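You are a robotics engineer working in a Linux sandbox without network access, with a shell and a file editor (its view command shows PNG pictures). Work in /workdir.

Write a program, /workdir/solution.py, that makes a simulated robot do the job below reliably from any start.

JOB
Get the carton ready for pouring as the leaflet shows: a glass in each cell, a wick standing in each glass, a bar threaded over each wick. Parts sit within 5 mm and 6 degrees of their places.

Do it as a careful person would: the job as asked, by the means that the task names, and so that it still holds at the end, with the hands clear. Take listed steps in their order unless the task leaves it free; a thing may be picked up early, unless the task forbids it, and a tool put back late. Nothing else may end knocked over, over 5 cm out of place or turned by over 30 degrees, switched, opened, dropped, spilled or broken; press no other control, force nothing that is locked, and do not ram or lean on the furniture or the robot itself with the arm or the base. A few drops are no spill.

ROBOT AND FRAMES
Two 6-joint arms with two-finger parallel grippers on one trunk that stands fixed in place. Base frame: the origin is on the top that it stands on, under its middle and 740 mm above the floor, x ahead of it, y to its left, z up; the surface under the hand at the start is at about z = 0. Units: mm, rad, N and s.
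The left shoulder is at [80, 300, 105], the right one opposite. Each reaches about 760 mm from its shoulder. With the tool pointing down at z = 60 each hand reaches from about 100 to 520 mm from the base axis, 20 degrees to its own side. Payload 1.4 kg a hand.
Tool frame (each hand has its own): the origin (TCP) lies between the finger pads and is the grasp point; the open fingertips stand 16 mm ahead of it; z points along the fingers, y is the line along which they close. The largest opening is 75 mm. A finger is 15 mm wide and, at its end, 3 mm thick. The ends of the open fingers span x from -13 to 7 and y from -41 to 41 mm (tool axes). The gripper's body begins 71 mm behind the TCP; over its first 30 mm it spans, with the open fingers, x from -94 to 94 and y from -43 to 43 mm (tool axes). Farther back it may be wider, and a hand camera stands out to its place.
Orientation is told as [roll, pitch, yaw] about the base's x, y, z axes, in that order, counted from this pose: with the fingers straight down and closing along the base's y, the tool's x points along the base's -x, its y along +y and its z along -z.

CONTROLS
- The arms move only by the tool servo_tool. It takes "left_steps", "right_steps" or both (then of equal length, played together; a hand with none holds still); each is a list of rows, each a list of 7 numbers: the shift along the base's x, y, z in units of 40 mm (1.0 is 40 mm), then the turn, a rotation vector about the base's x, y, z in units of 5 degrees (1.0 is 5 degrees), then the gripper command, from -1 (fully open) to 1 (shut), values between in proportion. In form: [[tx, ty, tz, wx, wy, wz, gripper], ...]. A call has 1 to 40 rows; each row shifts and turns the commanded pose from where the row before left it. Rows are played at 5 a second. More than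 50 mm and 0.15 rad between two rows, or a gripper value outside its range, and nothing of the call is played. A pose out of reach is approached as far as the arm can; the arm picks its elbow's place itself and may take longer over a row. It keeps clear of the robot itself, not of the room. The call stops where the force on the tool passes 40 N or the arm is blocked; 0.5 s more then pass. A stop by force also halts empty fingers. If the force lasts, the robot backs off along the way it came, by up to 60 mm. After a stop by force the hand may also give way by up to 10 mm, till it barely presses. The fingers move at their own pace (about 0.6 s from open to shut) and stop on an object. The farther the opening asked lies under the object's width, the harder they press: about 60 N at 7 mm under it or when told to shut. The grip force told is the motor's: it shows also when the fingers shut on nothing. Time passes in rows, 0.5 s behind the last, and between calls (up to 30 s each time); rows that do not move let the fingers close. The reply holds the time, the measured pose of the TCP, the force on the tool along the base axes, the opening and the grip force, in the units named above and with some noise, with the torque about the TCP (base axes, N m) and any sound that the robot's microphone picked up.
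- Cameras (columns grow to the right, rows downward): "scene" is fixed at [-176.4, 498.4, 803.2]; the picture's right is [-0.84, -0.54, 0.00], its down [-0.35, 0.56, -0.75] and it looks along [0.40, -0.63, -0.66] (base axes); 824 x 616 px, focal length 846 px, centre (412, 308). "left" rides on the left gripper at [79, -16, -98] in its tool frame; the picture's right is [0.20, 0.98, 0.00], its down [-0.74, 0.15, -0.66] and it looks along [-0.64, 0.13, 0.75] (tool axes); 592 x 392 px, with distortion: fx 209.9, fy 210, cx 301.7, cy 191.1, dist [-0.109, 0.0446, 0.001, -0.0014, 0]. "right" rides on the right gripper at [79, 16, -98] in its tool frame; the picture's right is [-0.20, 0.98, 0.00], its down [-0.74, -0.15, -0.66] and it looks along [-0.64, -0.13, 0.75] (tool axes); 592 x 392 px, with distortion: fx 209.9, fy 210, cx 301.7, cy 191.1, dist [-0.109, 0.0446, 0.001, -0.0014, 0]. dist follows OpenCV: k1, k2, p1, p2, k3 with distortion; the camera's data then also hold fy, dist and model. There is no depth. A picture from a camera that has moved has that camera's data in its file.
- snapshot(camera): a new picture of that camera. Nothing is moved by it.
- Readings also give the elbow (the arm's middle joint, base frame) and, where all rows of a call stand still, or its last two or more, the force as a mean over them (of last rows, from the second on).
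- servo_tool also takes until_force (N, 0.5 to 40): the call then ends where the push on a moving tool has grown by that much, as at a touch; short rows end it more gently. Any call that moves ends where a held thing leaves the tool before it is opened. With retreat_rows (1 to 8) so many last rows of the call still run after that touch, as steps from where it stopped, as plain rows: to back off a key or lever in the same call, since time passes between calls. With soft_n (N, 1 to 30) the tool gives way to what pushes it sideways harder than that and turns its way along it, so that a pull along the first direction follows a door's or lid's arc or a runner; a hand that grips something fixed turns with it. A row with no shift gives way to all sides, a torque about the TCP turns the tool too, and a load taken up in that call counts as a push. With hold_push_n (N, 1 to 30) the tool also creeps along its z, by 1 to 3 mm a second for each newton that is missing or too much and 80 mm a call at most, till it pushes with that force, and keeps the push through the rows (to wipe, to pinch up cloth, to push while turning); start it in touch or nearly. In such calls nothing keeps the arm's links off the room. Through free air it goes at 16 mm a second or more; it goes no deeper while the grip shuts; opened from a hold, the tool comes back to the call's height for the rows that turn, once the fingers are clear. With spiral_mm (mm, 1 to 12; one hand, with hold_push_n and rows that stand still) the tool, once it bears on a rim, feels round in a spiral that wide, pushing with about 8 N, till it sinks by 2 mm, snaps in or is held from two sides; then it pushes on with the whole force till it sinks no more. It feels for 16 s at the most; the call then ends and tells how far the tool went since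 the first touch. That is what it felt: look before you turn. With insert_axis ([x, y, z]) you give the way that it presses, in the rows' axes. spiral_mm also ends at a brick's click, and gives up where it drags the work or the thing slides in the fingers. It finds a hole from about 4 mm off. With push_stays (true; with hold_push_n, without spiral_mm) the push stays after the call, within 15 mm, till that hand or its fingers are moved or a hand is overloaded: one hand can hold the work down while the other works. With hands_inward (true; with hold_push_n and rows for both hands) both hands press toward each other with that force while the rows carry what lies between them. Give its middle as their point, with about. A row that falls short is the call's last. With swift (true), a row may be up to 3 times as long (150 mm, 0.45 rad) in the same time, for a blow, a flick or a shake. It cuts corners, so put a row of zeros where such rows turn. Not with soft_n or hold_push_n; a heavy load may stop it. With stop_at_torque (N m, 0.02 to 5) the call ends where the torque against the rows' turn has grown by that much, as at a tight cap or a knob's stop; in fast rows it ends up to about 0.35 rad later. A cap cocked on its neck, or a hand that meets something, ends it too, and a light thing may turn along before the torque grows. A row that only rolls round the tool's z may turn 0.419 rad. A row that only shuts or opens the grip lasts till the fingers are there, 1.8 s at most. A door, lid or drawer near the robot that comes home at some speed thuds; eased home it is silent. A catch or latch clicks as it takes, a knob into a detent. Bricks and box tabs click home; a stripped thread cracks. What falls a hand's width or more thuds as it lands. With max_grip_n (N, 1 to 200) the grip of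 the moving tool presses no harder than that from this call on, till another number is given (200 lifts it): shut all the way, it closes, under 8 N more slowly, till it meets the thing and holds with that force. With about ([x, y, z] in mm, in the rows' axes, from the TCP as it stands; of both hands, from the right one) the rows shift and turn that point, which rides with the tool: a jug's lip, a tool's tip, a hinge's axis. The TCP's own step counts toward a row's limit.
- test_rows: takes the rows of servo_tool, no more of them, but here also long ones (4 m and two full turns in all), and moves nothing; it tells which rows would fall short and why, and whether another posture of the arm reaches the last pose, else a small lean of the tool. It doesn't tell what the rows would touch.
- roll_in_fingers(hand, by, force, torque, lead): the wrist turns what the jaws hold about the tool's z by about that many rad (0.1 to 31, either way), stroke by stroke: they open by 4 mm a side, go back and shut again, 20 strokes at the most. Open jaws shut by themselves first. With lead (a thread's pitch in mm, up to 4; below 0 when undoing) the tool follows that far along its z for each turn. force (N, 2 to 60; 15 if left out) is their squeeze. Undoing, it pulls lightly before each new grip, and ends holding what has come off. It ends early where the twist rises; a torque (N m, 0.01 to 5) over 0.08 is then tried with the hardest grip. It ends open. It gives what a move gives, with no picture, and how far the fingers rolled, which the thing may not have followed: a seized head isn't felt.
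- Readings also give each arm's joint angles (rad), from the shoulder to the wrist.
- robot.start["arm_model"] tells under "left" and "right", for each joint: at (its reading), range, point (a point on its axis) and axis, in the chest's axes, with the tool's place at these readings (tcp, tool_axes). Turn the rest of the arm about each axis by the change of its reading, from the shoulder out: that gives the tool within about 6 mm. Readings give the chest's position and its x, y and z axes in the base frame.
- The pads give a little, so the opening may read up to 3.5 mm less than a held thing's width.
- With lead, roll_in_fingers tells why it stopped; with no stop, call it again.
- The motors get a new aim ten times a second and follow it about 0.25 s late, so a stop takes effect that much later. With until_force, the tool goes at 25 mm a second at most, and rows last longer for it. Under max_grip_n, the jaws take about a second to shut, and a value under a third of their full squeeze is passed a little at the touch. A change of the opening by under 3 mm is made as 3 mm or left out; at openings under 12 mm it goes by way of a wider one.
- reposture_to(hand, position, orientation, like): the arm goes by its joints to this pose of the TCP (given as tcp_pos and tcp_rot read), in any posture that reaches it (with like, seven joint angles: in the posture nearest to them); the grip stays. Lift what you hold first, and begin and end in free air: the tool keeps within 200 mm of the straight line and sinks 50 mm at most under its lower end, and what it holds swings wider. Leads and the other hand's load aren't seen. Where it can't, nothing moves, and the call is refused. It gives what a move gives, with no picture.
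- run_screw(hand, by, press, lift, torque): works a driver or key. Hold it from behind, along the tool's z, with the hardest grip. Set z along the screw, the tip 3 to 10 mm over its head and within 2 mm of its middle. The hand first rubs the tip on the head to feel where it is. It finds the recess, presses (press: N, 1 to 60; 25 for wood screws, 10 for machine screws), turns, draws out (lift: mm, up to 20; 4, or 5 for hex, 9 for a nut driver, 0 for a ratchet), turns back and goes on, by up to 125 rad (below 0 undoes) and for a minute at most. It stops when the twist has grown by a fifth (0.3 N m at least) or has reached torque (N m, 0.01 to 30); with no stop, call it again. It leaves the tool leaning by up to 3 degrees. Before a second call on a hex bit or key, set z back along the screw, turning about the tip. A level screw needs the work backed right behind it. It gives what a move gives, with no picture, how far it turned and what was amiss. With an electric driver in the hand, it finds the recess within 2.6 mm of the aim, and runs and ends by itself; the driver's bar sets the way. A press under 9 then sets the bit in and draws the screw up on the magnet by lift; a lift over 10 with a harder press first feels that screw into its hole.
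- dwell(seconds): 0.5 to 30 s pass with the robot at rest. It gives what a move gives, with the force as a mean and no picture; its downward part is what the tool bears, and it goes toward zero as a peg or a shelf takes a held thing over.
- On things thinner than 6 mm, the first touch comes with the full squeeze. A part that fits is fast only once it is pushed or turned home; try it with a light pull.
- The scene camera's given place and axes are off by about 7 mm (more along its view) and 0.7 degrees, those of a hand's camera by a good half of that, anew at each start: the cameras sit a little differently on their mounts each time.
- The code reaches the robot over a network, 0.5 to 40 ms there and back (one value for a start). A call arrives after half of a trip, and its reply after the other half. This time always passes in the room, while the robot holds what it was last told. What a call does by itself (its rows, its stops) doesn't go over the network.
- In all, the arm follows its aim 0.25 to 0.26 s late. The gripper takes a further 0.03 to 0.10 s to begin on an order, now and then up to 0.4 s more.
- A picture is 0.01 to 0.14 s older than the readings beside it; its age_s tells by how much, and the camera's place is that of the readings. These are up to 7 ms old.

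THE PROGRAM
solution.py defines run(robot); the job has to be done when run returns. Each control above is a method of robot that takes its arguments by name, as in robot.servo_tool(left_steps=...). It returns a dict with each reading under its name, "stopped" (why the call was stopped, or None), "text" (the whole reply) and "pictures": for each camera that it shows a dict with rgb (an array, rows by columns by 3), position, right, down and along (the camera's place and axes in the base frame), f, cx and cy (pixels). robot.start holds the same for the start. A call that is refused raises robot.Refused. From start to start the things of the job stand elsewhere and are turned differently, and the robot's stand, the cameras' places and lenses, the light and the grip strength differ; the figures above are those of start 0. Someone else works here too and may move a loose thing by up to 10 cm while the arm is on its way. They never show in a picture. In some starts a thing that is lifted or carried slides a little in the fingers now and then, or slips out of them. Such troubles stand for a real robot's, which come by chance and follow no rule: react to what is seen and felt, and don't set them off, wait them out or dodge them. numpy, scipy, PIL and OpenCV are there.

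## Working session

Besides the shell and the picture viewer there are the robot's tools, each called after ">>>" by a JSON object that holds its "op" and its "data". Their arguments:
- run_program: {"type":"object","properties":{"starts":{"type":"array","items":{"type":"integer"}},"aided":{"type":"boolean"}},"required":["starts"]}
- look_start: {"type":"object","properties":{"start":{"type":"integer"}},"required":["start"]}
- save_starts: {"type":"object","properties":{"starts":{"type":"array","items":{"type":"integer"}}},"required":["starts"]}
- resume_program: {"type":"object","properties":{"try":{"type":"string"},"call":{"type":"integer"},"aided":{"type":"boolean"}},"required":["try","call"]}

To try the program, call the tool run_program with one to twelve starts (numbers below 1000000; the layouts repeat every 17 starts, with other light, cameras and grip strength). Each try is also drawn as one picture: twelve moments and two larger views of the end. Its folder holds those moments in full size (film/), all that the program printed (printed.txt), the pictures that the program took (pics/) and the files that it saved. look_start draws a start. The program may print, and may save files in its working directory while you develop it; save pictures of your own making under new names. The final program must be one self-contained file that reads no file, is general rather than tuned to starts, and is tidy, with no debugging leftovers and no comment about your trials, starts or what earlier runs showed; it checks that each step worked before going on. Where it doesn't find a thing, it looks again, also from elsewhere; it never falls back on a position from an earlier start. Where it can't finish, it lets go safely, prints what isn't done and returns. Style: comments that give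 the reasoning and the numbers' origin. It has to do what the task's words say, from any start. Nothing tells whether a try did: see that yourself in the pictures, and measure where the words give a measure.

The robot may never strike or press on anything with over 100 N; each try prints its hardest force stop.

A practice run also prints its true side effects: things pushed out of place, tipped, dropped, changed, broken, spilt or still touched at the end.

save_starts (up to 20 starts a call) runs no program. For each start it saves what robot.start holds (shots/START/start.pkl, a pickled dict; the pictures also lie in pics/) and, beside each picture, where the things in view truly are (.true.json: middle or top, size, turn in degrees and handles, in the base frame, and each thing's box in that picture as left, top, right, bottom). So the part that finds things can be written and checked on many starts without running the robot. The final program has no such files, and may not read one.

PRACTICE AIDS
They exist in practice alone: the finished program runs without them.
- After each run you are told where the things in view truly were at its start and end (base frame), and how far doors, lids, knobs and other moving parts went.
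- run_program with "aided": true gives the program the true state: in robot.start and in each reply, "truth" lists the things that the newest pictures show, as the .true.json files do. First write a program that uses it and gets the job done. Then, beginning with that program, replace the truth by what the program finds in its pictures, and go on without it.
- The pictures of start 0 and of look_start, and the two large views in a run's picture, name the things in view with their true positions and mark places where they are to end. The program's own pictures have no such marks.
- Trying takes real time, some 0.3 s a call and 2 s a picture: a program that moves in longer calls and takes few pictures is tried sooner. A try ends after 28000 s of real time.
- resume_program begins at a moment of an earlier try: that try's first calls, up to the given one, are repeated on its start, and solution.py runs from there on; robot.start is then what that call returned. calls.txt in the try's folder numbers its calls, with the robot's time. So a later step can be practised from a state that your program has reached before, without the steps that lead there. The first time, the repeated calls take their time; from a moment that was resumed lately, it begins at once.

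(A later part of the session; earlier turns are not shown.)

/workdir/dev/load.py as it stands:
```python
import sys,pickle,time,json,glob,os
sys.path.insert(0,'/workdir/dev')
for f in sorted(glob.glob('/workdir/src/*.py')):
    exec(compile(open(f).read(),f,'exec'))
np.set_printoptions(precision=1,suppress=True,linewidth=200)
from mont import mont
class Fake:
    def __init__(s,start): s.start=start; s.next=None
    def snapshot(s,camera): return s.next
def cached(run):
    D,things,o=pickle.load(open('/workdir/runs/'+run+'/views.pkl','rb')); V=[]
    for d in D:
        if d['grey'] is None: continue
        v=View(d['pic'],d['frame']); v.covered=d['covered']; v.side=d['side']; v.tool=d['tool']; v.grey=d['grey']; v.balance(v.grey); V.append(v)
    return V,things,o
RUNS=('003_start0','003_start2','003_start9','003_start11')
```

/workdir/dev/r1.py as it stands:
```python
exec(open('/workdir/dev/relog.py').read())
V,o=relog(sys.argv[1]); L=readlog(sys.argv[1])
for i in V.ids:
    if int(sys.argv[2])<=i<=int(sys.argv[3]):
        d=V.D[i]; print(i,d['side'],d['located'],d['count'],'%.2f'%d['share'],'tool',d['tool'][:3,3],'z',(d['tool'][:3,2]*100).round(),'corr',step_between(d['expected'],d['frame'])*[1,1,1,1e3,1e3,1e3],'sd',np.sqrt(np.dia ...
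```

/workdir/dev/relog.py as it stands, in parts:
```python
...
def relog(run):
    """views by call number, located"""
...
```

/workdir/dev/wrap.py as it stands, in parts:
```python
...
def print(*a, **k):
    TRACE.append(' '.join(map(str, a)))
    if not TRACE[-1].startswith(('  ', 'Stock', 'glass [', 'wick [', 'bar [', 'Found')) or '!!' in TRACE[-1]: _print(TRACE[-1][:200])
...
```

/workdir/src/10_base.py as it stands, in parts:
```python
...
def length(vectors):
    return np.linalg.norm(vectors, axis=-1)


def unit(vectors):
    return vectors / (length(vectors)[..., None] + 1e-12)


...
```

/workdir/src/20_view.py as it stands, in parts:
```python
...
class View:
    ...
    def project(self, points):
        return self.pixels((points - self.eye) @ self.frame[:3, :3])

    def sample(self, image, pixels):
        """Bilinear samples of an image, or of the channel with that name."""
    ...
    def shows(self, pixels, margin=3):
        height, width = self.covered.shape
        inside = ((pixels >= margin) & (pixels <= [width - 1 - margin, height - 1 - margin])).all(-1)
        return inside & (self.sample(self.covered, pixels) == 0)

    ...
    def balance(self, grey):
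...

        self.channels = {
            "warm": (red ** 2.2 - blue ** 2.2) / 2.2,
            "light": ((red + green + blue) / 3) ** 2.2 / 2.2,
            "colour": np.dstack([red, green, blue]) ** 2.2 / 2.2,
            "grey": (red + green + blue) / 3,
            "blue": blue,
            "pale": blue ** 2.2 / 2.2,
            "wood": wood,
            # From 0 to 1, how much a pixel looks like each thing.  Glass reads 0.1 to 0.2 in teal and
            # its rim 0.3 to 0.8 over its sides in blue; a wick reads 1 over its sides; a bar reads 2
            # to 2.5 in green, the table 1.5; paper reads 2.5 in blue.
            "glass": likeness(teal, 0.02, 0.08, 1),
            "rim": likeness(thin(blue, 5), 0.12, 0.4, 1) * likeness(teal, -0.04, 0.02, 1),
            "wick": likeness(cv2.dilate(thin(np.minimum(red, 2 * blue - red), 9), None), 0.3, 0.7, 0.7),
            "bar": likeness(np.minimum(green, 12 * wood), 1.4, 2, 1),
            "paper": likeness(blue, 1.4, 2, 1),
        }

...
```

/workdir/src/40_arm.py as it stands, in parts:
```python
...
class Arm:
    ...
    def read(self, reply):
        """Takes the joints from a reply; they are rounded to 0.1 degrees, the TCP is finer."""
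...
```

View /workdir/pics/b.png

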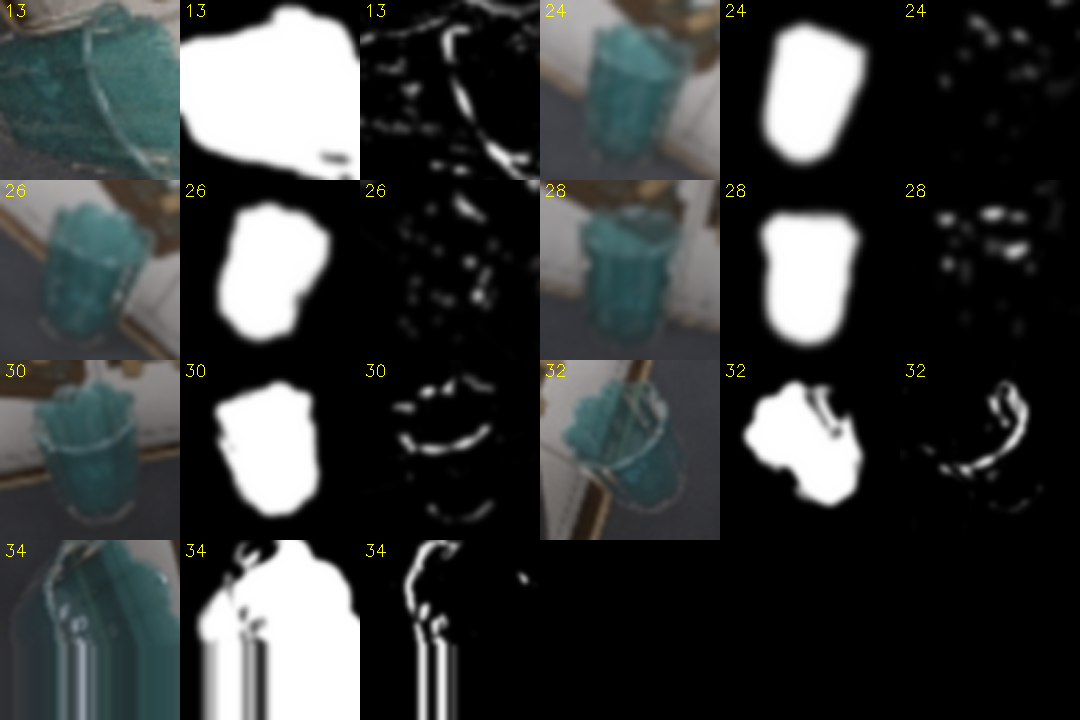

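View /workdir/pics/a.png

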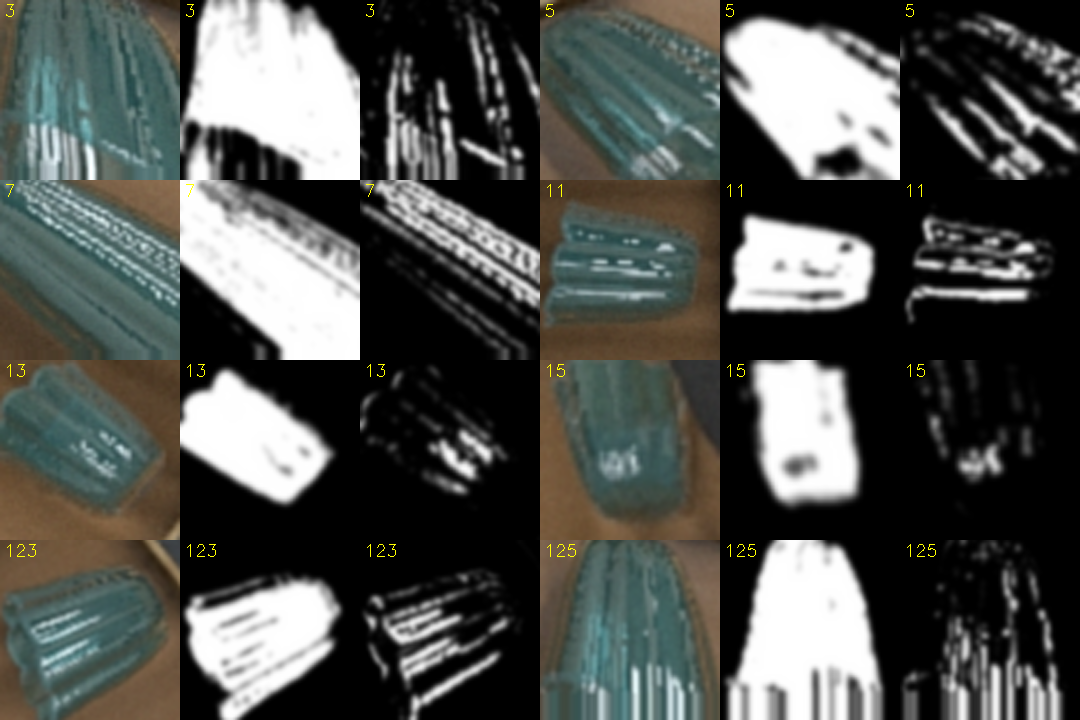

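```bash
cd /workdir; export OMP_NUM_THREADS=1; python3 - <<'E'
p='/workdir/src/20_view.py'; s=open(p).read()
s=s.replace('''            "wood": wood,
''','''            "wood": wood,
            "teal": 3 * np.clip(teal, -0.03, 0.11),
''')
open(p,'w').write(s)
E
cat > dev/g6.py <<'E'
exec(open('/workdir/dev/relog.py').read())
P={}; offs=np.arange(12,32.1,1.0); zs=[-26,-20,-10,0,10,20,25]; bot=np.arange(-8,6.1,1)
for k in (0,1,3,4,5,6):
    V,o=relog('006_start%d'%k)
    for i in V.ids:
        if i>60 or not V.D[i]['located']: continue
        v=V[i]; T=[t for t in v.truth or [] if t['name']=='petal glass' and t['tilt']==0 and t['centre'][2]==43]
        for t in T:
            c=np.array(t['centre'])-o; e=v.eye-c; d=length(e[:2])
            if length(e)>330 or d<70: continue
            u=unit(e*[1,1,0]); w=np.cross(Z,u)
            for s in (-1,1):
                for z in zs:
                    r=22; n=u*r/d+s*w*np.sqrt(1-(r/d)**2)
                    px=v.project(c+z*Z+np.outer(offs,n))
                    if v.shows(px).all(): P.setdefault(z,[]).append(v.sample('teal',px))
            px=v.project(c-30*Z+np.outer(19.7+bot,u))
            if v.shows(px).all(): P.setdefault(('b',int(np.degrees(np.arctan2(e[2]+30,d))//15*15)),[]).append(v.sample('teal',px))
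for z,p in sorted(P.items(),key=str):
    p=np.array(p); x=offs if not isinstance(z,tuple) else 19.7+bot; g=p[:,:-2]-p[:,2:]; at=x[1:-1][g.argmax(1)]
    print(z,len(p),'edge',np.percentile(at,[10,25,50,75,90]),'mean %.2f'%at.mean(),'step %.2f'%np.median(g.max(1)),(100*np.median(p,0)).round().astype(int))
E
time python3 dev/g6.py
```

```text
('b', 15) 6 edge [12.7 12.9 14.2 15.4 17.7] mean 14.87 step 0.02 [ 5  5  4  3  2  1  1  0 -1 -2 -2 -2 -2 -2 -3]
('b', 30) 46 edge [12.7 12.7 12.7 12.7 12.7] mean 13.16 step 0.05 [ 4  1 -1 -3 -3 -4 -4 -3 -2 -2 -2 -2 -2 -2 -2]
('b', 45) 85 edge [12.7 12.7 12.7 12.7 13.7] mean 13.17 step 0.09 [ 7  2 -1 -4 -5 -5 -4 -3 -3 -2 -2 -2 -2 -2 -2]
('b', 60) 21 edge [12.7 12.7 13.7 14.7 14.7] mean 13.75 step 0.07 [ 7  4  2 -1 -2 -3 -3 -3 -2 -2 -1 -1 -2 -1 -1]
-10 300 edge [16. 18. 20. 21. 22.] mean 19.28 step 0.18 [33 33 33 33 33 31 26 20 15  9  4  0 -1 -2 -3 -3 -3 -3 -3 -2 -2]
-20 305 edge [15. 17. 18. 20. 20.] mean 18.09 step 0.16 [33 33 33 32 29 24 19 12  6  1 -1 -2 -2 -2 -2 -2 -2 -2 -2 -2 -2]
-26 308 edge [13. 15. 17. 18. 19.] mean 16.57 step 0.14 [32 29 24 21 17 12  7  3  0 -1 -2 -2 -2 -2 -2 -2 -2 -2 -2 -2 -2]
0 292 edge [17. 19. 21. 22. 23.] mean 20.27 step 0.18 [33 33 33 33 33 32 30 25 21 15  8  3 -1 -2 -2 -2 -2 -3 -2 -3 -3]
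10 287 edge [17. 19. 22. 23. 24.] mean 20.97 step 0.18 [33 33 33 33 31 29 26 23 22 21 16 11  3  0 -2 -3 -3 -3 -3 -3 -3]
20 285 edge [18. 19. 20. 24. 25.] mean 21.15 step 0.18 [33 33 33 33 33 33 30 25 20 16 14 13 10  6  1 -2 -2 -3 -3 -3 -3]
25 280 edge [17. 19. 21. 24. 25.] mean 21.31 step 0.17 [33 33 33 33 33 33 32 29 24 20 17 14 10  6  2 -1 -2 -3 -3 -3 -3]
real	0m20.732s
user	0m19.874s
sys	0m1.115s
```

>>> {"op": "run_program", "data": {"starts": [2,7,8,9], "aided": true}}

```text
start 2: the program ran to its end; ended at 691 s after 433 calls; force stops 0; side effects: none; picture: runs/012_start2/film.png
truly, at the start (base frame, mm): petal glass middle [307.0, 159.0, 43.0], turned -54.0 degrees; long wick middle [275.0, -415.0, 59.0], turned -90.0 degrees; centring bar middle [275.0, -515.0, 28.0], turned -90.0 degrees; petal glass middle [263.0, -29.0, 43.0], turned -115.0 degrees; long wick middle [335.0, -415.0, 59.0], turned -90.0 degrees; centring bar middle [335.0, -515.0, 28.0], turned -90.0 degrees; petal glass middle [402.0, 127.0, 43.0], turned -130.0 degrees; long wick middle [395.0, -415.0, 59.0], turned -90.0 degrees; centring bar middle [395.0, -515.0, 28.0], turned -90.0 degrees; petal glass middle [463.0, -79.0, 43.0], turned 75.0 degrees; long wick middle [455.0, -415.0, 59.0], turned -90.0 degrees; centring bar middle [455.0, -515.0, 28.0], turned -90.0 degrees; pouring carton middle [365.0, -220.0, 30.0], turned -90.0 degrees; dark grey work board middle [365.0, -220.0, 14.0], turned -90.0 degrees
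truly, at the end (base frame, mm): petal glass middle [363.0, -125.0, 46.0], turned -91.0 degrees; long wick middle [364.0, -190.0, 69.0], turned -49.0 degrees; centring bar middle [365.0, -314.0, 79.0], turned 0.0 degrees; petal glass middle [366.0, -313.0, 46.0], turned 180.0 degrees; long wick middle [364.0, -252.0, 69.0], turned -68.0 degrees; centring bar middle [365.0, -191.0, 79.0], turned -1.0 degrees; petal glass middle [364.0, -190.0, 46.0], turned -90.0 degrees; long wick middle [365.0, -313.0, 69.0], turned -79.0 degrees; centring bar middle [365.0, -252.0, 79.0], turned 0.0 degrees; petal glass middle [364.0, -250.0, 46.0], turned 45.0 degrees; long wick middle [364.0, -128.0, 69.0], turned -36.0 degrees; centring bar middle [366.0, -420.0, 16.0], turned 61.0 degrees; pouring carton middle [365.0, -220.0, 30.0], turned -90.0 degrees; dark grey work board middle [365.0, -220.0, 14.0], turned -90.0 degrees; wicking leaflet middle [635.0, -220.0, 133.0], turned -90.0 degrees
Trouble: the bar cannot be put down as it is held
Recovering: the bar cannot be put down as it is held
Trouble: no arm can take the bar
Trouble: no arm can take the bar
Trouble: no arm can take the bar
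Trouble: no arm can take the bar
Trouble: no arm can take the bar
calls 434 pictures 152 clock 690.9 cpu 71

start 7: the program ran to its end; ended at 639 s after 379 calls; force stops 0; side effects: none; picture: runs/012_start7/film.png
truly, at the start (base frame, mm): petal glass middle [326.0, 209.0, 43.0], turned -61.0 degrees; long wick middle [275.0, -315.0, 59.0], turned -90.0 degrees; centring bar middle [275.0, -415.0, 28.0], turned -90.0 degrees; petal glass middle [286.0, 70.0, 43.0], turned 62.0 degrees; long wick middle [335.0, -315.0, 59.0], turned -90.0 degrees; centring bar middle [335.0, -415.0, 28.0], turned -90.0 degrees; petal glass middle [506.0, 190.0, 43.0], turned -15.0 degrees; long wick middle [395.0, -315.0, 59.0], turned -90.0 degrees; centring bar middle [395.0, -415.0, 28.0], turned -90.0 degrees; petal glass middle [440.0, -164.0, 43.0], turned 161.0 degrees; long wick middle [455.0, -315.0, 59.0], turned -90.0 degrees; centring bar middle [455.0, -415.0, 28.0], turned -90.0 degrees; pouring carton middle [365.0, -120.0, 30.0], turned -90.0 degrees; dark grey work board middle [365.0, -120.0, 14.0], turned -90.0 degrees; wicking leaflet middle [642.0, -101.0, 133.0], turned -90.0 degrees
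truly, at the end (base frame, mm): petal glass middle [366.0, -28.0, 46.0], turned -135.0 degrees; long wick middle [364.0, -214.0, 69.0], turned -52.0 degrees; centring bar middle [365.0, -153.0, 79.0], turned -2.0 degrees; petal glass middle [364.0, -151.0, 46.0], turned 90.0 degrees; long wick middle [364.0, -152.0, 69.0], turned -50.0 degrees; centring bar middle [366.0, -28.0, 79.0], turned 0.0 degrees; petal glass middle [366.0, -90.0, 46.0], turned -90.0 degrees; long wick middle [365.0, -91.0, 69.0], turned -57.0 degrees; centring bar middle [364.0, -90.0, 79.0], turned 0.0 degrees; petal glass middle [365.0, -213.0, 46.0], turned -90.0 degrees; long wick middle [365.0, -27.0, 69.0], turned -32.0 degrees; centring bar middle [366.0, -213.0, 79.0], turned 0.0 degrees; pouring carton middle [365.0, -120.0, 30.0], turned -90.0 degrees; dark grey work board middle [365.0, -120.0, 14.0], turned -90.0 degrees
calls 380 pictures 130 clock 639.2 cpu 64

start 8: the program ran to its end; ended at 657 s after 392 calls; force stops 0; side effects: none; picture: runs/012_start8/film.png
truly, at the start (base frame, mm): petal glass middle [173.0, 37.0, 43.0], turned 74.0 degrees; long wick middle [225.0, -415.0, 59.0], turned -90.0 degrees; centring bar middle [225.0, -515.0, 28.0], turned -90.0 degrees; petal glass middle [229.0, -46.0, 43.0], turned 9.0 degrees; long wick middle [285.0, -415.0, 59.0], turned -90.0 degrees; centring bar middle [285.0, -515.0, 28.0], turned -90.0 degrees; petal glass middle [384.0, 144.0, 43.0], turned -75.0 degrees; long wick middle [345.0, -415.0, 59.0], turned -90.0 degrees; centring bar middle [345.0, -515.0, 28.0], turned -90.0 degrees; petal glass middle [396.0, -243.0, 43.0], turned 126.0 degrees; long wick middle [405.0, -415.0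, 59.0], turned -90.0 degrees; centring bar middle [405.0, -515.0, 28.0], turned -90.0 degrees; pouring carton middle [315.0, -220.0, 30.0], turned -90.0 degrees; dark grey work board middle [315.0, -220.0, 14.0], turned -90.0 degrees
truly, at the end (base frame, mm): petal glass middle [314.0, -189.0, 46.0], turned 90.0 degrees; long wick middle [315.0, -312.0, 69.0], turned -75.0 degrees; centring bar middle [315.0, -187.0, 79.0], turned 0.0 degrees; petal glass middle [316.0, -251.0, 46.0], turned -45.0 degrees; long wick middle [315.0, -250.0, 69.0], turned -65.0 degrees; centring bar middle [316.0, -124.0, 79.0], turned 0.0 degrees; petal glass middle [315.0, -312.0, 46.0], turned 134.0 degrees; long wick middle [315.0, -188.0, 69.0], turned -45.0 degrees; centring bar middle [315.0, -311.0, 79.0], turned 0.0 degrees; petal glass middle [315.0, -126.0, 46.0], turned 136.0 degrees; long wick middle [316.0, -125.0, 69.0], turned -37.0 degrees; centring bar middle [316.0, -249.0, 79.0], turned 0.0 degrees; pouring carton middle [315.0, -220.0, 30.0], turned -90.0 degrees; dark grey work board middle [315.0, -220.0, 14.0], turned -90.0 degrees; wicking leaflet middle [589.0, -233.0, 133.0], turned -89.0 degrees
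calls 393 pictures 133 clock 657.2 cpu 65

start 9: the program ran to its end; ended at 986 s after 554 calls; force stops 0; side effects: none; picture: runs/012_start9/film.png
truly, at the start (base frame, mm): petal glass middle [331.0, 175.0, 43.0], turned -126.0 degrees; long wick middle [275.0, -265.0, 59.0], turned -90.0 degrees; centring bar middle [275.0, -365.0, 28.0], turned -90.0 degrees; petal glass middle [235.0, -149.0, 43.0], turned -85.0 degrees; long wick middle [335.0, -265.0, 59.0], turned -90.0 degrees; centring bar middle [335.0, -365.0, 28.0], turned -90.0 degrees; petal glass middle [403.0, 277.0, 43.0], turned -98.0 degrees; long wick middle [395.0, -265.0, 59.0], turned -90.0 degrees; centring bar middle [395.0, -365.0, 28.0], turned -90.0 degrees; petal glass middle [447.0, 125.0, 43.0], turned 172.0 degrees; long wick middle [455.0, -265.0, 59.0], turned -90.0 degrees; centring bar middle [455.0, -365.0, 28.0], turned -90.0 degrees; pouring carton middle [365.0, -70.0, 30.0], turned -90.0 degrees; dark grey work board middle [365.0, -70.0, 14.0], turned -90.0 degrees; wicking leaflet middle [635.0, -70.0, 133.0], turned -90.0 degrees
truly, at the end (base frame, mm): petal glass middle [365.0, 23.0, 46.0], turned 179.0 degrees; long wick middle [365.0, -164.0, 69.0], turned -69.0 degrees; centring bar middle [366.0, -98.0, 79.0], turned -1.0 degrees; petal glass middle [365.0, -163.0, 46.0], turned -46.0 degrees; long wick middle [366.0, -99.0, 69.0], turned -79.0 degrees; centring bar middle [366.0, -35.0, 79.0], turned -1.0 degrees; petal glass middle [366.0, -99.0, 46.0], turned 178.0 degrees; long wick middle [367.0, -34.0, 69.0], turned -58.0 degrees; centring bar middle [365.0, -164.0, 79.0], turned 0.0 degrees; petal glass middle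 [369.0, -36.0, 46.0], turned 89.0 degrees; long wick middle [366.0, 24.0, 69.0], turned -55.0 degrees; centring bar middle [365.0, -35.0, 85.0], turned 0.0 degrees; pouring carton middle [366.0, -70.0, 30.0], turned -90.0 degrees; dark grey work board middle [365.0, -70.0, 14.0], turned -90.0 degrees
Trouble: the glass is not where it was
Trouble: the bar cannot be put down as it is held
Recovering: the bar cannot be put down as it is held
Trouble: no arm can take the bar
Trouble: no arm can take the bar
Trouble: no arm can take the bar
Trouble: there is no clear way for the right arm
Recovering: there is no clear way for the right arm
calls 555 pictures 211 clock 986.2 cpu 111
```

```bash
cd /workdir; export OMP_NUM_THREADS=1; sed -n '/^bar /,$p' runs/012_start2/trace.txt | sed 's/np.float64//g; s/ true / T /' | cut -c1-170 | head -90
```

```text
bar [ -89.9 -295.    28. ] right 7.1 [-1.7 30.8 79. ]
    #251 bar ok 0.98 at [ -90.  -294.9   27.9] moved [-0.1  0.  -0. ] tilt 0 yaw 90 err [ 0.   0.1 -0.1] T tilt 0 yaw -90
    #253 bar ok 0.92 at [ -89.9 -294.9   27.9] moved [ 0.1  0.1 -0. ] tilt 0 yaw 90 err [ 0.1  0.1 -0.1] T tilt 0 yaw -90
    #260 bar ok 0.90 at [ -87.1 -294.8   52.8] moved [-0.   0.1 -0. ] tilt 5 yaw 90 err [-0.1 -0.8 -0.2] T tilt 5 yaw -90
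    #262 bar ok 0.88 at [  1.3 -93.8 129.4] moved [-0.1 -0.2  0. ] tilt 11 yaw 179 err [-0.7  0.2  0.4] T tilt 10 yaw -1
   thread miss [ 2.1 -1.4  6.2] tip [ -0.2 -92.4 115.2]
    #265 bar ok 0.86 at [ -0.6 -92.  123.3] moved [-0.1  0.1  0. ] tilt 9 yaw -179 err [-0.6 -0.   0.3] T tilt 8 yaw 1
   thread miss [0.1 0.4 0.1] tip [ -0.2 -92.4 115.2]
    #267 bar ok 0.92 at [ -0.1 -92.3 106.6] moved [-0.2 -0.2 -0.1] tilt 5 yaw -180 err [-0.1 -0.3 -0.4] T tilt 5 yaw 1
   lowered [ 0.2  0.1 -8.7]
    #269 bar ok 0.94 at [ -0.5 -92.2  86.8] moved [-0.1 -0.2  0. ] tilt 2 yaw -179 err [-0.5 -0.2 -0.2] T tilt 2 yaw 1
   lowered [ -0.3   0.2 -28.5]
    #272 bar ok 0.94 at [ -0.  -93.5  79.6] moved [-0.1 -0.1  0. ] tilt 0 yaw 180 err [-0.   0.5 -0.4] T tilt 1 yaw 0
    #275 bar ok 0.97 at [  0.  -93.5  79. ] moved [ 0.1 -0.   0. ] tilt 0 yaw 180 err [0.  0.5 0. ] T tilt 0 yaw 0
bar [ -30.  -294.9   28. ] right 7.2 [-1.7 30.8 79. ]
    #278 bar ok 0.99 at [ -30.1 -294.8   28. ] moved [-0.   0.1 -0. ] tilt 0 yaw 90 err [-0.1  0.2  0. ] T tilt 0 yaw -90
    #280 bar ok 0.93 at [ -30.1 -294.8   28. ] moved [-0.  0. -0.] tilt 0 yaw 90 err [-0.1  0.2 -0. ] T tilt 0 yaw -90
    #286 bar ok 0.88 at [ -29.  -291.9   51.5] moved [-0.2  0.3 -0.1] tilt 4 yaw 90 err [ 0.   0.1 -0.5] T tilt 4 yaw -89
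    #288 bar ok 0.92 at [ -1.6  28.8 136. ] moved [-0.3 -0.1 -0.1] tilt 10 yaw 180 err [-0.6 -0.2  0. ] T tilt 10 yaw 0
   thread miss [ 0.9 -1.5 13.2] tip [ -2.   30.6 114.9]
    #297 bar ok 0.94 at [ -2.6  31.1 124.1] moved [-0.3  0.1 -0.1] tilt 9 yaw -179 err [-0.6  0.1  0.1] T tilt 8 yaw 1
   thread miss [-0.1  0.7  1.3] tip [ -2.   30.6 114.9]
    #299 bar ok 0.90 at [ -2.5  30.7 123.6] moved [-0.3  0.1 -0.1] tilt 8 yaw -179 err [-0.5 -0.3  0.6] T tilt 8 yaw 1
   thread miss [-0.   0.3  0.8] tip [ -2.   30.6 114.9]
    #301 bar ok 0.90 at [ -1.3  29.4 106.3] moved [-0.2 -0.1 -0.1] tilt 5 yaw -179 err [-0.3 -0.6  0.3] T tilt 5 yaw 1
   lowered [ 0.7 -1.1 -8.5]
    #303 bar ok 0.98 at [-1.4 27.9 85.2] moved [-0.4 -0.1 -0.1] tilt 1 yaw -179 err [-0.4 -0.1  0.2] T tilt 1 yaw 1
   lowered [  0.6  -2.6 -29.7]
    #306 bar ok 0.94 at [-0.7 30.2 79.7] moved [-0.4 -0.1 -0.1] tilt 1 yaw 180 err [-0.7  0.2  0.7] T tilt 1 yaw 0
    #309 bar ok 0.99 at [-0.1 29.4 79. ] moved [ 0.6 -0.8  0. ] tilt 0 yaw 179 err [-0.1  0.4  0. ] T tilt 0 yaw -1
bar [  30.  -295.1   27.9] right 13.9 [ -1.3 -31.9  79. ]
    #312 bar ok 0.98 at [  29.9 -295.    27.9] moved [-0.1  0.1  0. ] tilt 0 yaw 90 err [-0.1 -0.  -0.1] T tilt 0 yaw -90
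    #314 bar ok 0.99 at [  29.9 -295.    27.9] moved [-0.  0.  0.] tilt 0 yaw 90 err [-0.1 -0.  -0.1] T tilt 0 yaw -90
    #320 bar ok 0.96 at [  30.2 -294.7   47.7] moved [-0.   1.3 -0.4] tilt 3 yaw 90 err [ 0.2  0.3 -0.3] T tilt 3 yaw -90
    #322 bar ok 0.94 at [ -2.1 -31.2 133.3] moved [-1.2 -0.1 -0.4] tilt 10 yaw 180 err [-0.1 -0.2  0.3] T tilt 10 yaw 0
   thread miss [-0.1  1.1 10.3] tip [ -1.5 -32.1 115. ]
    #325 bar ok 0.93 at [ -2.  -32.3 122. ] moved [-1.3 -0.1 -0.4] tilt 8 yaw 179 err [ 0.  -0.3 -0. ] T tilt 7 yaw 0
   thread miss [-0.1 -0.1 -1. ] tip [ -1.5 -32.1 115. ]
    #327 bar ok 0.89 at [ -1.  -32.4 106.8] moved [-1. -0. -0.] tilt 7 yaw 180 err [0.  0.6 0.8] T tilt 4 yaw 0
   lowered [ 0.5 -0.2 -8.3]
    #329 bar ok 0.93 at [ -1.8 -32.6  85.3] moved [-1.4 -0.  -0.4] tilt 1 yaw 180 err [0.2 0.4 0.3] T tilt 1 yaw 0
   lowered [ -0.3  -0.5 -29.8]
    #331 bar ok 0.93 at [  0.2 -31.7  79.2] moved [-1.5 -0.1 -0.3] tilt 0 yaw 180 err [0.2 0.3 0.2] T tilt 0 yaw 0
    #334 bar ok 0.97 at [  0.  -31.8  79. ] moved [-0.2 -0.1  0. ] tilt 0 yaw 180 err [0.  0.2 0. ] T tilt 0 yaw 0
bar [  90.1 -295.2   27.8] right 8.2 [   0. -200.   16.]
    #337 bar ok 1.00 at [  89.8 -295.3   27.8] moved [-0.3 -0.1  0. ] tilt 0 yaw 90 err [-0.2 -0.3 -0.2] T tilt 0 yaw -90
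    #339 bar ok 0.99 at [  89.8 -295.4   27.8] moved [-0.1 -0.1 -0. ] tilt 0 yaw 90 err [-0.2 -0.4 -0.2] T tilt 0 yaw -90
    #345 bar ok 0.91 at [  88.8 -295.4   49.1] moved [-0.  -0.1  0. ] tilt 3 yaw 89 err [-0.2 -0.4  0.1] T tilt 3 yaw -91
    #348 bar ok 0.98 at [  -1.2 -199.9   40.7] moved [ 0.   0.1 -0. ] tilt 5 yaw -120 err [-0.2  0.1 -0.3] T tilt 5 yaw 60
    #351 bar ok 0.96 at [   0.7 -200.4   32.6] moved [ 0.   0.1 -0. ] tilt 3 yaw -120 err [-0.3  0.6  0.6] T tilt 3 yaw 60
    #353 bar ok 1.00 at [  -1.  -199.4   22.7] moved [ 0.   0.1 -0. ] tilt 1 yaw -120 err [-0.   0.6 -0.3] T tilt 1 yaw 60
    #356 bar ok 1.00 at [   0.7 -199.9   16.2] moved [ 0.   0.1 -0. ] tilt 0 yaw -120 err [-0.3  0.1  0.2] T tilt 0 yaw 60
    #359 bar ok 1.00 at [   0.6 -200.    16. ] moved [-0.1 -0.1 -0. ] tilt 0 yaw -120 err [-0.4  0.  -0. ] T tilt 0 yaw 60
bar [   0.6 -200.    16. ] right 5.6 [   0. -200.   16.]
    #362 bar ok 1.00 at [   0.6 -200.    16. ] moved [ 0.  0. -0.] tilt 0 yaw -120 err [-0.4  0.  -0. ] T tilt 0 yaw 60
    #364 bar ok 1.00 at [   0.6 -200.    16. ] moved [ 0.  0. -0.] tilt 0 yaw -120 err [-0.4  0.  -0. ] T tilt 0 yaw 60
    #370 bar ok 0.96 at [   1.1 -199.4   40.6] moved [-0.1 -0.1  0.1] tilt 5 yaw -120 err [0.1 0.6 0.6] T tilt 4 yaw 60
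Trouble: the bar cannot be put down as it is held
    #371 bar ok 0.96 at [   1.1 -199.4   40.7] moved [-0.1 -0.1  0.1] tilt 5 yaw -120 err [0.1 0.6 0.7] T tilt 4 yaw 60
Recovering: the bar cannot be put down as it is held
Found [('bar', [1.1, -200.0, 15.8], (0.0), (0.93))]
Trouble: no arm can take the bar
Trouble: no arm can take the bar
Trouble: no arm can take the bar
Trouble: no arm can take the bar
Trouble: no arm can take the bar
calls 434 pictures 152 clock 690.9 cpu 71
```

```bash
cd /workdir; export OMP_NUM_THREADS=1; grep -n 'Stock\|Trouble\|Found\|Recov\|gone\|^[gwb]' runs/012_start9/trace.txt | sed 's/np.float64//g; s/ true / T /' | cut -c1-300 | head -50
```

```text
1:Found [('glass', [-34.0, 244.9, 42.9], (0.0), (0.87)), ('glass', [-129.9, -78.7, 43.0], (0.0), (0.84)), ('glass', [38.2, 347.1, 43.1], (0.0), (0.75)), ('glass', [82.1, 194.9, 42.9], (0.0), (0.6))]
2:Found [('wick', [-30.1, -195.0, 58.9], (0.0), (0.65)), ('wick', [29.9, -195.2, 59.0], (0.0), (0.65)), ('wick', [-90.0, -194.9, 59.0], (0.0), (0.64)), ('wick', [89.9, -195.2, 59.0], (0.0), (0.47))]
3:Found [('bar', [-89.8, -295.1, 27.8], (0.0), (0.93)), ('bar', [29.9, -295.1, 27.9], (0.0), (0.88)), ('bar', [-30.0, -295.0, 27.9], (0.0), (0.87)), ('bar', [89.9, -295.2, 28.0], (0.0), (0.83))]
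4:glass [-129.9  -78.7   43. ] right 3.2 [  0. -93.  46.]
13:glass [-34.  244.9  42.9] left 3.9 [ 0. 93. 46.]
15:Trouble: the glass is not where it was
16:Found [('glass', [-78.2, 219.7, 43.0], (0.0), (0.82))]
17:glass [-78.2 219.7  43. ] left 3.9 [ 0. 93. 46.]
26:glass [ 82.8 194.9  42.5] left 4.8 [ 0. 31. 46.]
35:glass [ 38.5 346.8  42.8] left 5.6 [  0. -31.  46.]
44:Stock: [('glass', [-0.7, -93.2, 45.8]), ('glass', [0.0, -29.0, 45.8]), ('glass', [2.1, 33.0, 45.8]), ('glass', [-0.9, 92.1, 45.8])]
45:wick [ -90.  -194.9   59. ] right 0.6 [ -0.3 -93.1  69. ]
54:wick [ -30.1 -195.    58.9] right 0.6 [  0. -30.  69.]
63:wick [  29.9 -195.2   59. ] right 0.7 [ 1. 32. 69.]
72:wick [  89.9 -195.2   59. ] right 0.8 [-0.4 92.6 69. ]
81:Stock: [('glass', [-0.7, -93.5, 46.0]), ('glass', [-0.1, -29.2, 46.0]), ('glass', [2.1, 32.9, 46.0]), ('wick', [0.6, -29.1, 69.0]), ('wick', [0.5, 33.3, 68.9]), ('wick', [-1.0, -94.8, 68.9]), ('wick', [-0.3, 93.7, 69.2]), ('glass', [-0.8, 92.3, 46.0])]
82:bar [ -89.8 -295.1   27.8] right 6.4 [  0.6 -29.1  79. ]
96:bar [ -30.  -295.    27.9] right 8.3 [ 0.5 33.3 79. ]
112:bar [  29.9 -295.1   27.9] right 8.4 [ 0.5 33.3 79. ]
116:Trouble: the bar cannot be put down as it is held
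118:Recovering: the bar cannot be put down as it is held
119:Found [('bar', [29.5, -295.5, 28.1], (0.0), (0.93))]
120:bar [  29.5 -295.5   28.1] right 7.5 [ -0.7 -94.2  79. ]
134:Trouble: no arm can take the bar
135:Found [('bar', [-0.7, -94.1, 79.0], (0.0), (0.9))]
136:Trouble: no arm can take the bar
137:bar [  90.  -295.    28.2] right 8.5 [ 0.5 33.3 79. ]
153:Trouble: no arm can take the bar
154:Found []
155:Found []
156:Found []
157:Found []
158:Stock: [('glass', [-0.8, -93.7, 46.0]), ('glass', [0.2, -29.6, 45.9]), ('glass', [2.9, 33.4, 46.1]), ('wick', [0.7, -29.6, 69.7]), ('wick', [3.0, 37.5, 69.3]), ('wick', [-1.3, -94.4, 69.1]), ('wick', [0.5, 94.1, 69.1]), ('bar', [0.7, -28.8, 79.2]), ('bar', [2.4, 36.6, 85.1]), ('glass', [-0.1, 92
159:wick [ 3.  37.5 69.3] right 5.8 [ 1.5 32.2 69. ]
163:Trouble: there is no clear way for the right arm
165:Recovering: there is no clear way for the right arm
166:Found []
167:Found []
168:Found []
169:Found []
```

```bash
cd /workdir; export OMP_NUM_THREADS=1; sed -n '26,43p;63,71p;96,111p;137,152p' runs/012_start9/trace.txt | sed 's/np.float64//g; s/ true / T /' | cut -c1-150; python3 dev/r1.py 012_start9 104 130
```

```text
glass [ 82.8 194.9  42.5] left 4.8 [ 0. 31. 46.]
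    #90 glass ok 0.81 at [ 82.8 194.9  42.5] moved [-0.  0.  0.] tilt 0 yaw -8 err [ 0.8 -0.1 -0.5] T tilt 0 yaw 172
    #92 glass ok 0.75 at [ 82.9 195.   42.6] moved [0.1 0.1 0. ] tilt 0 yaw -8 err [ 0.9  0.  -0.4] T tilt 0 yaw 172
    #97 glass ok 0.93 at [ 80.1 196.6  59.5] moved [0.3 0.2 0.5] tilt 3 yaw -8 err [ 1.1 -0.4 -0.5] T tilt 2 yaw 172
    #99 glass ok 0.89 at [-3.2 33.4 92. ] moved [ 0.1 -0.3  0.5] tilt 6 yaw -89 err [ 0.8 -0.6 -1. ] T tilt 6 yaw 91
    #101 glass ok 0.89 at [-3.2 33.6 85. ] moved [ 0.3 -0.3  0.5] tilt 5 yaw -90 err [ 0.8 -1.4 -1. ] T tilt 5 yaw 89
    #103 glass ok 0.86 at [-0.9 30.6 50.4] moved [ 0.2 -0.4  0.5] tilt 1 yaw -91 err [ 0.1 -1.4 -0.6] T tilt 1 yaw 89
    #106 glass ok 0.89 at [ 2.3 31.4 46.8] moved [ 0.  -0.2  0.5] tilt 1 yaw -89 err [ 0.3 -1.6 -1.2] T tilt 0 yaw 90
    #109 glass ok 1.00 at [ 2.2 32.6 46. ] moved [-0.1  1.3 -0. ] tilt 0 yaw -90 err [ 0.2 -0.4 -0. ] T tilt 0 yaw 90
glass [ 38.5 346.8  42.8] left 5.6 [  0. -31.  46.]
    #112 glass ok 0.98 at [ 38.4 346.9  42.8] moved [-0.2  0.1 -0. ] tilt 0 yaw -8 err [ 0.4 -0.1 -0.2] T tilt 0 yaw -98
    #114 glass ok 0.90 at [ 38.4 347.   42.8] moved [0.  0.1 0. ] tilt 0 yaw -8 err [ 0.4 -0.  -0.2] T tilt 0 yaw -98
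    #121 glass ok 0.70 at [ 36.7 346.5  67.3] moved [ 0.4 -0.5  0.9] tilt 6 yaw -7 err [ 0.7 -0.5  0.3] T tilt 4 yaw -98
    #123 glass ok 0.72 at [ -3.7 -26.4  94. ] moved [-0.7 -0.3  0.6] tilt 4 yaw -89 err [-0.7 -1.4  0. ] T tilt 4 yaw 180
    #125 glass ok 0.61 at [ -2.3 -28.   86.2] moved [-0.5 -0.1  0.4] tilt 5 yaw -91 err [-0.3 -1.   0.2] T tilt 5 yaw 179
    #128 glass ok 0.79 at [  0.8 -29.8  49.7] moved [-0.  -0.1  0.2] tilt 0 yaw -90 err [-0.2 -1.8 -0.3] T tilt 0 yaw 180
    #130 glass ok 0.91 at [ -0.  -30.4  45.5] moved [ 0.1 -0.1  0.3] tilt 0 yaw -90 err [-0.  -1.4 -0.5] T tilt 0 yaw 179
    #133 glass ok 1.00 at [ -0.  -29.4  46. ] moved [ 0.  1. -0.] tilt 0 yaw -90 err [-0.  -0.4 -0. ] T tilt 0 yaw 179
wick [  29.9 -195.2   59. ] right 0.7 [ 1. 32. 69.]
    #190 wick ok 1.00 at [  30.  -195.1   59. ] moved [0.1 0.1 0. ] tilt 0 yaw 17 err [-0.  -0.1  0. ] T tilt 0 yaw -90
    #192 wick ok 1.00 at [  29.9 -195.1   59. ] moved [-0.1  0.  -0. ] tilt 0 yaw 17 err [-0.1 -0.1  0. ] T tilt 0 yaw -90
    #197 wick ok 1.00 at [  27.3 -196.1   83.9] moved [ 0.2 -0.3  0.1] tilt 5 yaw 17 err [-0.7 -0.1 -0.1] T tilt 5 yaw -91
    #199 wick ok 0.96 at [ -5.5  26.2 137. ] moved [0.2 0.1 0.2] tilt 10 yaw 45 err [-0.5  0.2  0. ] T tilt 10 yaw -63
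    #201 wick ok 0.96 at [ -4.2  27.2 130. ] moved [0.2 0.  0.1] tilt 9 yaw 45 err [-0.2  0.2  0. ] T tilt 9 yaw -63
    #203 wick ok 0.87 at [ 0.1 30.6 75.6] moved [ 0.3 -0.3  0. ] tilt 1 yaw 45 err [ 0.1 -0.4  0.6] T tilt 1 yaw -63
    #206 wick ok 0.92 at [ 0.6 32.7 69. ] moved [ 0.4 -0.4 -0. ] tilt 1 yaw 45 err [-0.4 -0.3 -0. ] T tilt 0 yaw -63
    #209 wick ok 0.96 at [ 0.4 33.4 69. ] moved [-0.2  0.7  0. ] tilt 0 yaw 45 err [-0.6  0.4  0. ] T tilt 0 yaw -63
bar [ -30.  -295.    27.9] right 8.3 [ 0.5 33.3 79. ]
    #278 bar ok 0.97 at [ -30.1 -294.9   27.9] moved [-0.1  0.  -0. ] tilt 0 yaw 90 err [-0.1  0.1 -0.1] T tilt 0 yaw -90
    #280 bar ok 0.96 at [ -30.1 -294.9   27.9] moved [-0.  0. -0.] tilt 0 yaw 90 err [-0.1  0.1 -0.1] T tilt 0 yaw -90
    #286 bar ok 0.90 at [ -29.9 -296.2   52.2] moved [-0.2  0.1  0. ] tilt 5 yaw 90 err [ 0.1 -0.2  0.2] T tilt 5 yaw -90
    #288 bar ok 0.94 at [ -1.7  34.7 129.5] moved [-0.2  0.1 -0.1] tilt 8 yaw -180 err [-0.7  0.7  0.5] T tilt 8 yaw 0
   thread miss [-2.2  1.6  6.7] tip [  0.7  33.4 114.9]
    #293 bar ok 0.92 at [  1.7  31.8 122.1] moved [-0.2  0.1 -0.1] tilt 6 yaw 179 err [-0.3  0.8  0.1] T tilt 7 yaw -1
   thread miss [ 1.2 -1.4 -0.8] tip [  0.7  33.4 114.9]
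    #295 bar ok 0.92 at [  0.6  33.  122.2] moved [-0.2 -0.  -0.1] tilt 7 yaw 179 err [-0.4  0.   0.2] T tilt 7 yaw -1
   thread miss [ 0.1 -0.2 -0.6] tip [  0.7  33.4 114.9]
    #297 bar ok 0.86 at [  1.   33.1 106.2] moved [-0.1 -0.1  0.2] tilt 6 yaw 179 err [-1.   0.1  0.2] T tilt 4 yaw -1
   lowered [ 0.3 -0.3 -8.7]
    #299 bar ok 0.98 at [ 0.4 32.3 85.2] moved [-0.2 -0.2 -0. ] tilt 1 yaw 179 err [-0.6  0.3  0.2] T tilt 1 yaw -1
   lowered [ -0.3  -1.1 -29.7]
    #301 bar ok 0.91 at [ 1.1 34.6 79.9] moved [-0.2 -0.2 -0.1] tilt 1 yaw 180 err [-0.9 -0.4 -0.1] T tilt 1 yaw 0
    #304 bar ok 0.98 at [ 1.5 35.3 79. ] moved [0.4 0.7 0. ] tilt 0 yaw 180 err [-0.5  0.3  0. ] T tilt 0 yaw 0
bar [  90.  -295.    28.2] right 8.5 [ 0.5 33.3 79. ]
    #374 bar ok 0.98 at [  90.  -294.9   28.1] moved [-0.   0.1 -0.1] tilt 1 yaw 90 err [-0.   0.1  0.1] T tilt 0 yaw -90
    #376 bar ok 0.89 at [  90.  -294.8   28.1] moved [ 0.   0.1 -0. ] tilt 1 yaw 90 err [-0.   0.2  0.1] T tilt 0 yaw -90
    #381 bar ok 0.94 at [  90.  -295.1   47.2] moved [-0.2  0.2  0. ] tilt 1 yaw 90 err [ 0.  -0.1  0.2] T tilt 2 yaw -89
    #383 bar ok 0.88 at [ -1.3  31.2 130.9] moved [-0.3 -0.2 -0.3] tilt 8 yaw 180 err [-0.3  0.2 -0.1] T tilt 8 yaw 0
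   thread miss [-1.8 -1.9  8. ] tip [  0.7  33.4 114.9]
    #389 bar ok 0.94 at [  1.   32.5 122.6] moved [-0.3 -0.2 -0.2] tilt 7 yaw -179 err [-1.   0.5 -0.4] T tilt 6 yaw 1
   thread miss [ 0.5 -0.7 -0.2] tip [  0.7  33.4 114.9]
    #392 bar ok 0.90 at [  0.4  33.  122.6] moved [-0.2 -0.2 -0.2] tilt 6 yaw -179 err [-0.6 -0.  -0.4] T tilt 6 yaw 1
   thread miss [-0.1 -0.2 -0.3] tip [  0.7  33.4 114.9]
    #394 bar ok 0.96 at [  0.8  33.2 106.7] moved [-0.2 -0.3 -0.1] tilt 4 yaw -179 err [-0.2  0.2 -0.3] T tilt 4 yaw 1
   lowered [ 0.  -0.2 -8.1]
    #396 bar ok 0.96 at [ 0.5 33.  88.1] moved [-0.3 -0.3 -0.1] tilt 1 yaw -179 err [-0.5 -0.   0.1] T tilt 2 yaw 1
   lowered [ -0.2  -0.4 -26.8]
    #405 bar ok 0.94 at [ 1.9 35.2 87.9] moved [-0.4 -0.3 -0. ] tilt 2 yaw 180 err [-0.1  0.2 -0.1] T tilt 2 yaw 0
    #409 bar MOVED 0.88 at [ 7.5 36.3 80.7] moved [5.6 1.1 1.7] tilt 10 yaw 180 err [5.5 0.3 1.7] T tilt 0 yaw -1
106 left True 174 0.86 tool [ 2.  35.  67.1] z [  1. -26. -96.] corr [ 0.7  0.5  0.  -0.8 -0.5  2.8] sd [0.1 0.4 0.1 0.7 0.5 0.7] q [0.81, 0.74, 1.02, 1.25, 1.41, -0.71]
109 left True 270 0.75 tool [  2.2  34.6 103.5] z [  7. -32. -94.] corr [ 0.5  0.6 -0.1  1.3  1.2  2.4] sd [0.1 0.3 0.1 0.6 0.6 0.7] q [0.81, 0.65, 1.03, 1.24, 1.41, -0.71]
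112 left True 63 1.00 tool [ 36.3 347.9 105. ] z [ 52.  -6. -85.] corr [-0.3 -0.2 -0.3  0.4  1.8 -2. ] sd [0.4 0.3 0.4 1.2 1.2 2.1] q [0.07, 0.01, 1.95, 0.7, 1.57, -0.03]
114 left True 56 1.00 tool [ 35.7 346.6  67.8] z [ 42.  -6. -91.] corr [-0.3 -0.4 -0.4  0.4  1.7 -2.1] sd [0.5 0.3 0.4 1.3 1.3 2.4] q [0.06, 0.13, 1.94, 0.71, 1.56, -0.04]
121 left True 63 1.00 tool [ 32.3 347.5  86.2] z [ 49.  -6. -87.] corr [-0.2 -0.2 -0.3 -0.5  1.5  0.5] sd [0.5 0.3 0.4 1.2 1.3 2.2] q [0.07, 0.04, 1.98, 0.68, 1.57, -0.03]
123 left True 157 0.88 tool [ -4.1 -22.5 113.3] z [  5. -47. -88.] corr [-0.5 -0.2  0.1  0.4 -0.3  0.2] sd [0.1 0.3 0.2 0.8 0.7 0.9] q [0.86, 0.71, 0.93, 1.16, 1.31, -0.63]
125 left True 153 0.88 tool [ -3.  -24.2 105.6] z [  5. -47. -88.] corr [-0.4 -0.3  0.1 -0.2  0.3 -0.3] sd [0.1 0.3 0.2 0.8 0.7 1. ] q [0.86, 0.71, 0.96, 1.12, 1.31, -0.65]
128 left True 142 0.85 tool [  0.7 -27.1  69.5] z [  1. -43. -90.] corr [-0.5  0.  -0.3  0.6  2.   1.9] sd [0.1 0.5 0.1 0.7 0.6 1. ] q [0.85, 0.81, 0.9, 1.14, 1.31, -0.64]
130 left True 131 0.85 tool [ -0.1 -27.7  65.2] z [  0. -43. -90.] corr [-0.3 -0.  -0.2  0.2  1.1  1.6] sd [0.1 0.5 0.1 0.7 0.6 1.1] q [0.85, 0.81, 0.92, 1.13, 1.3, -0.64]
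```

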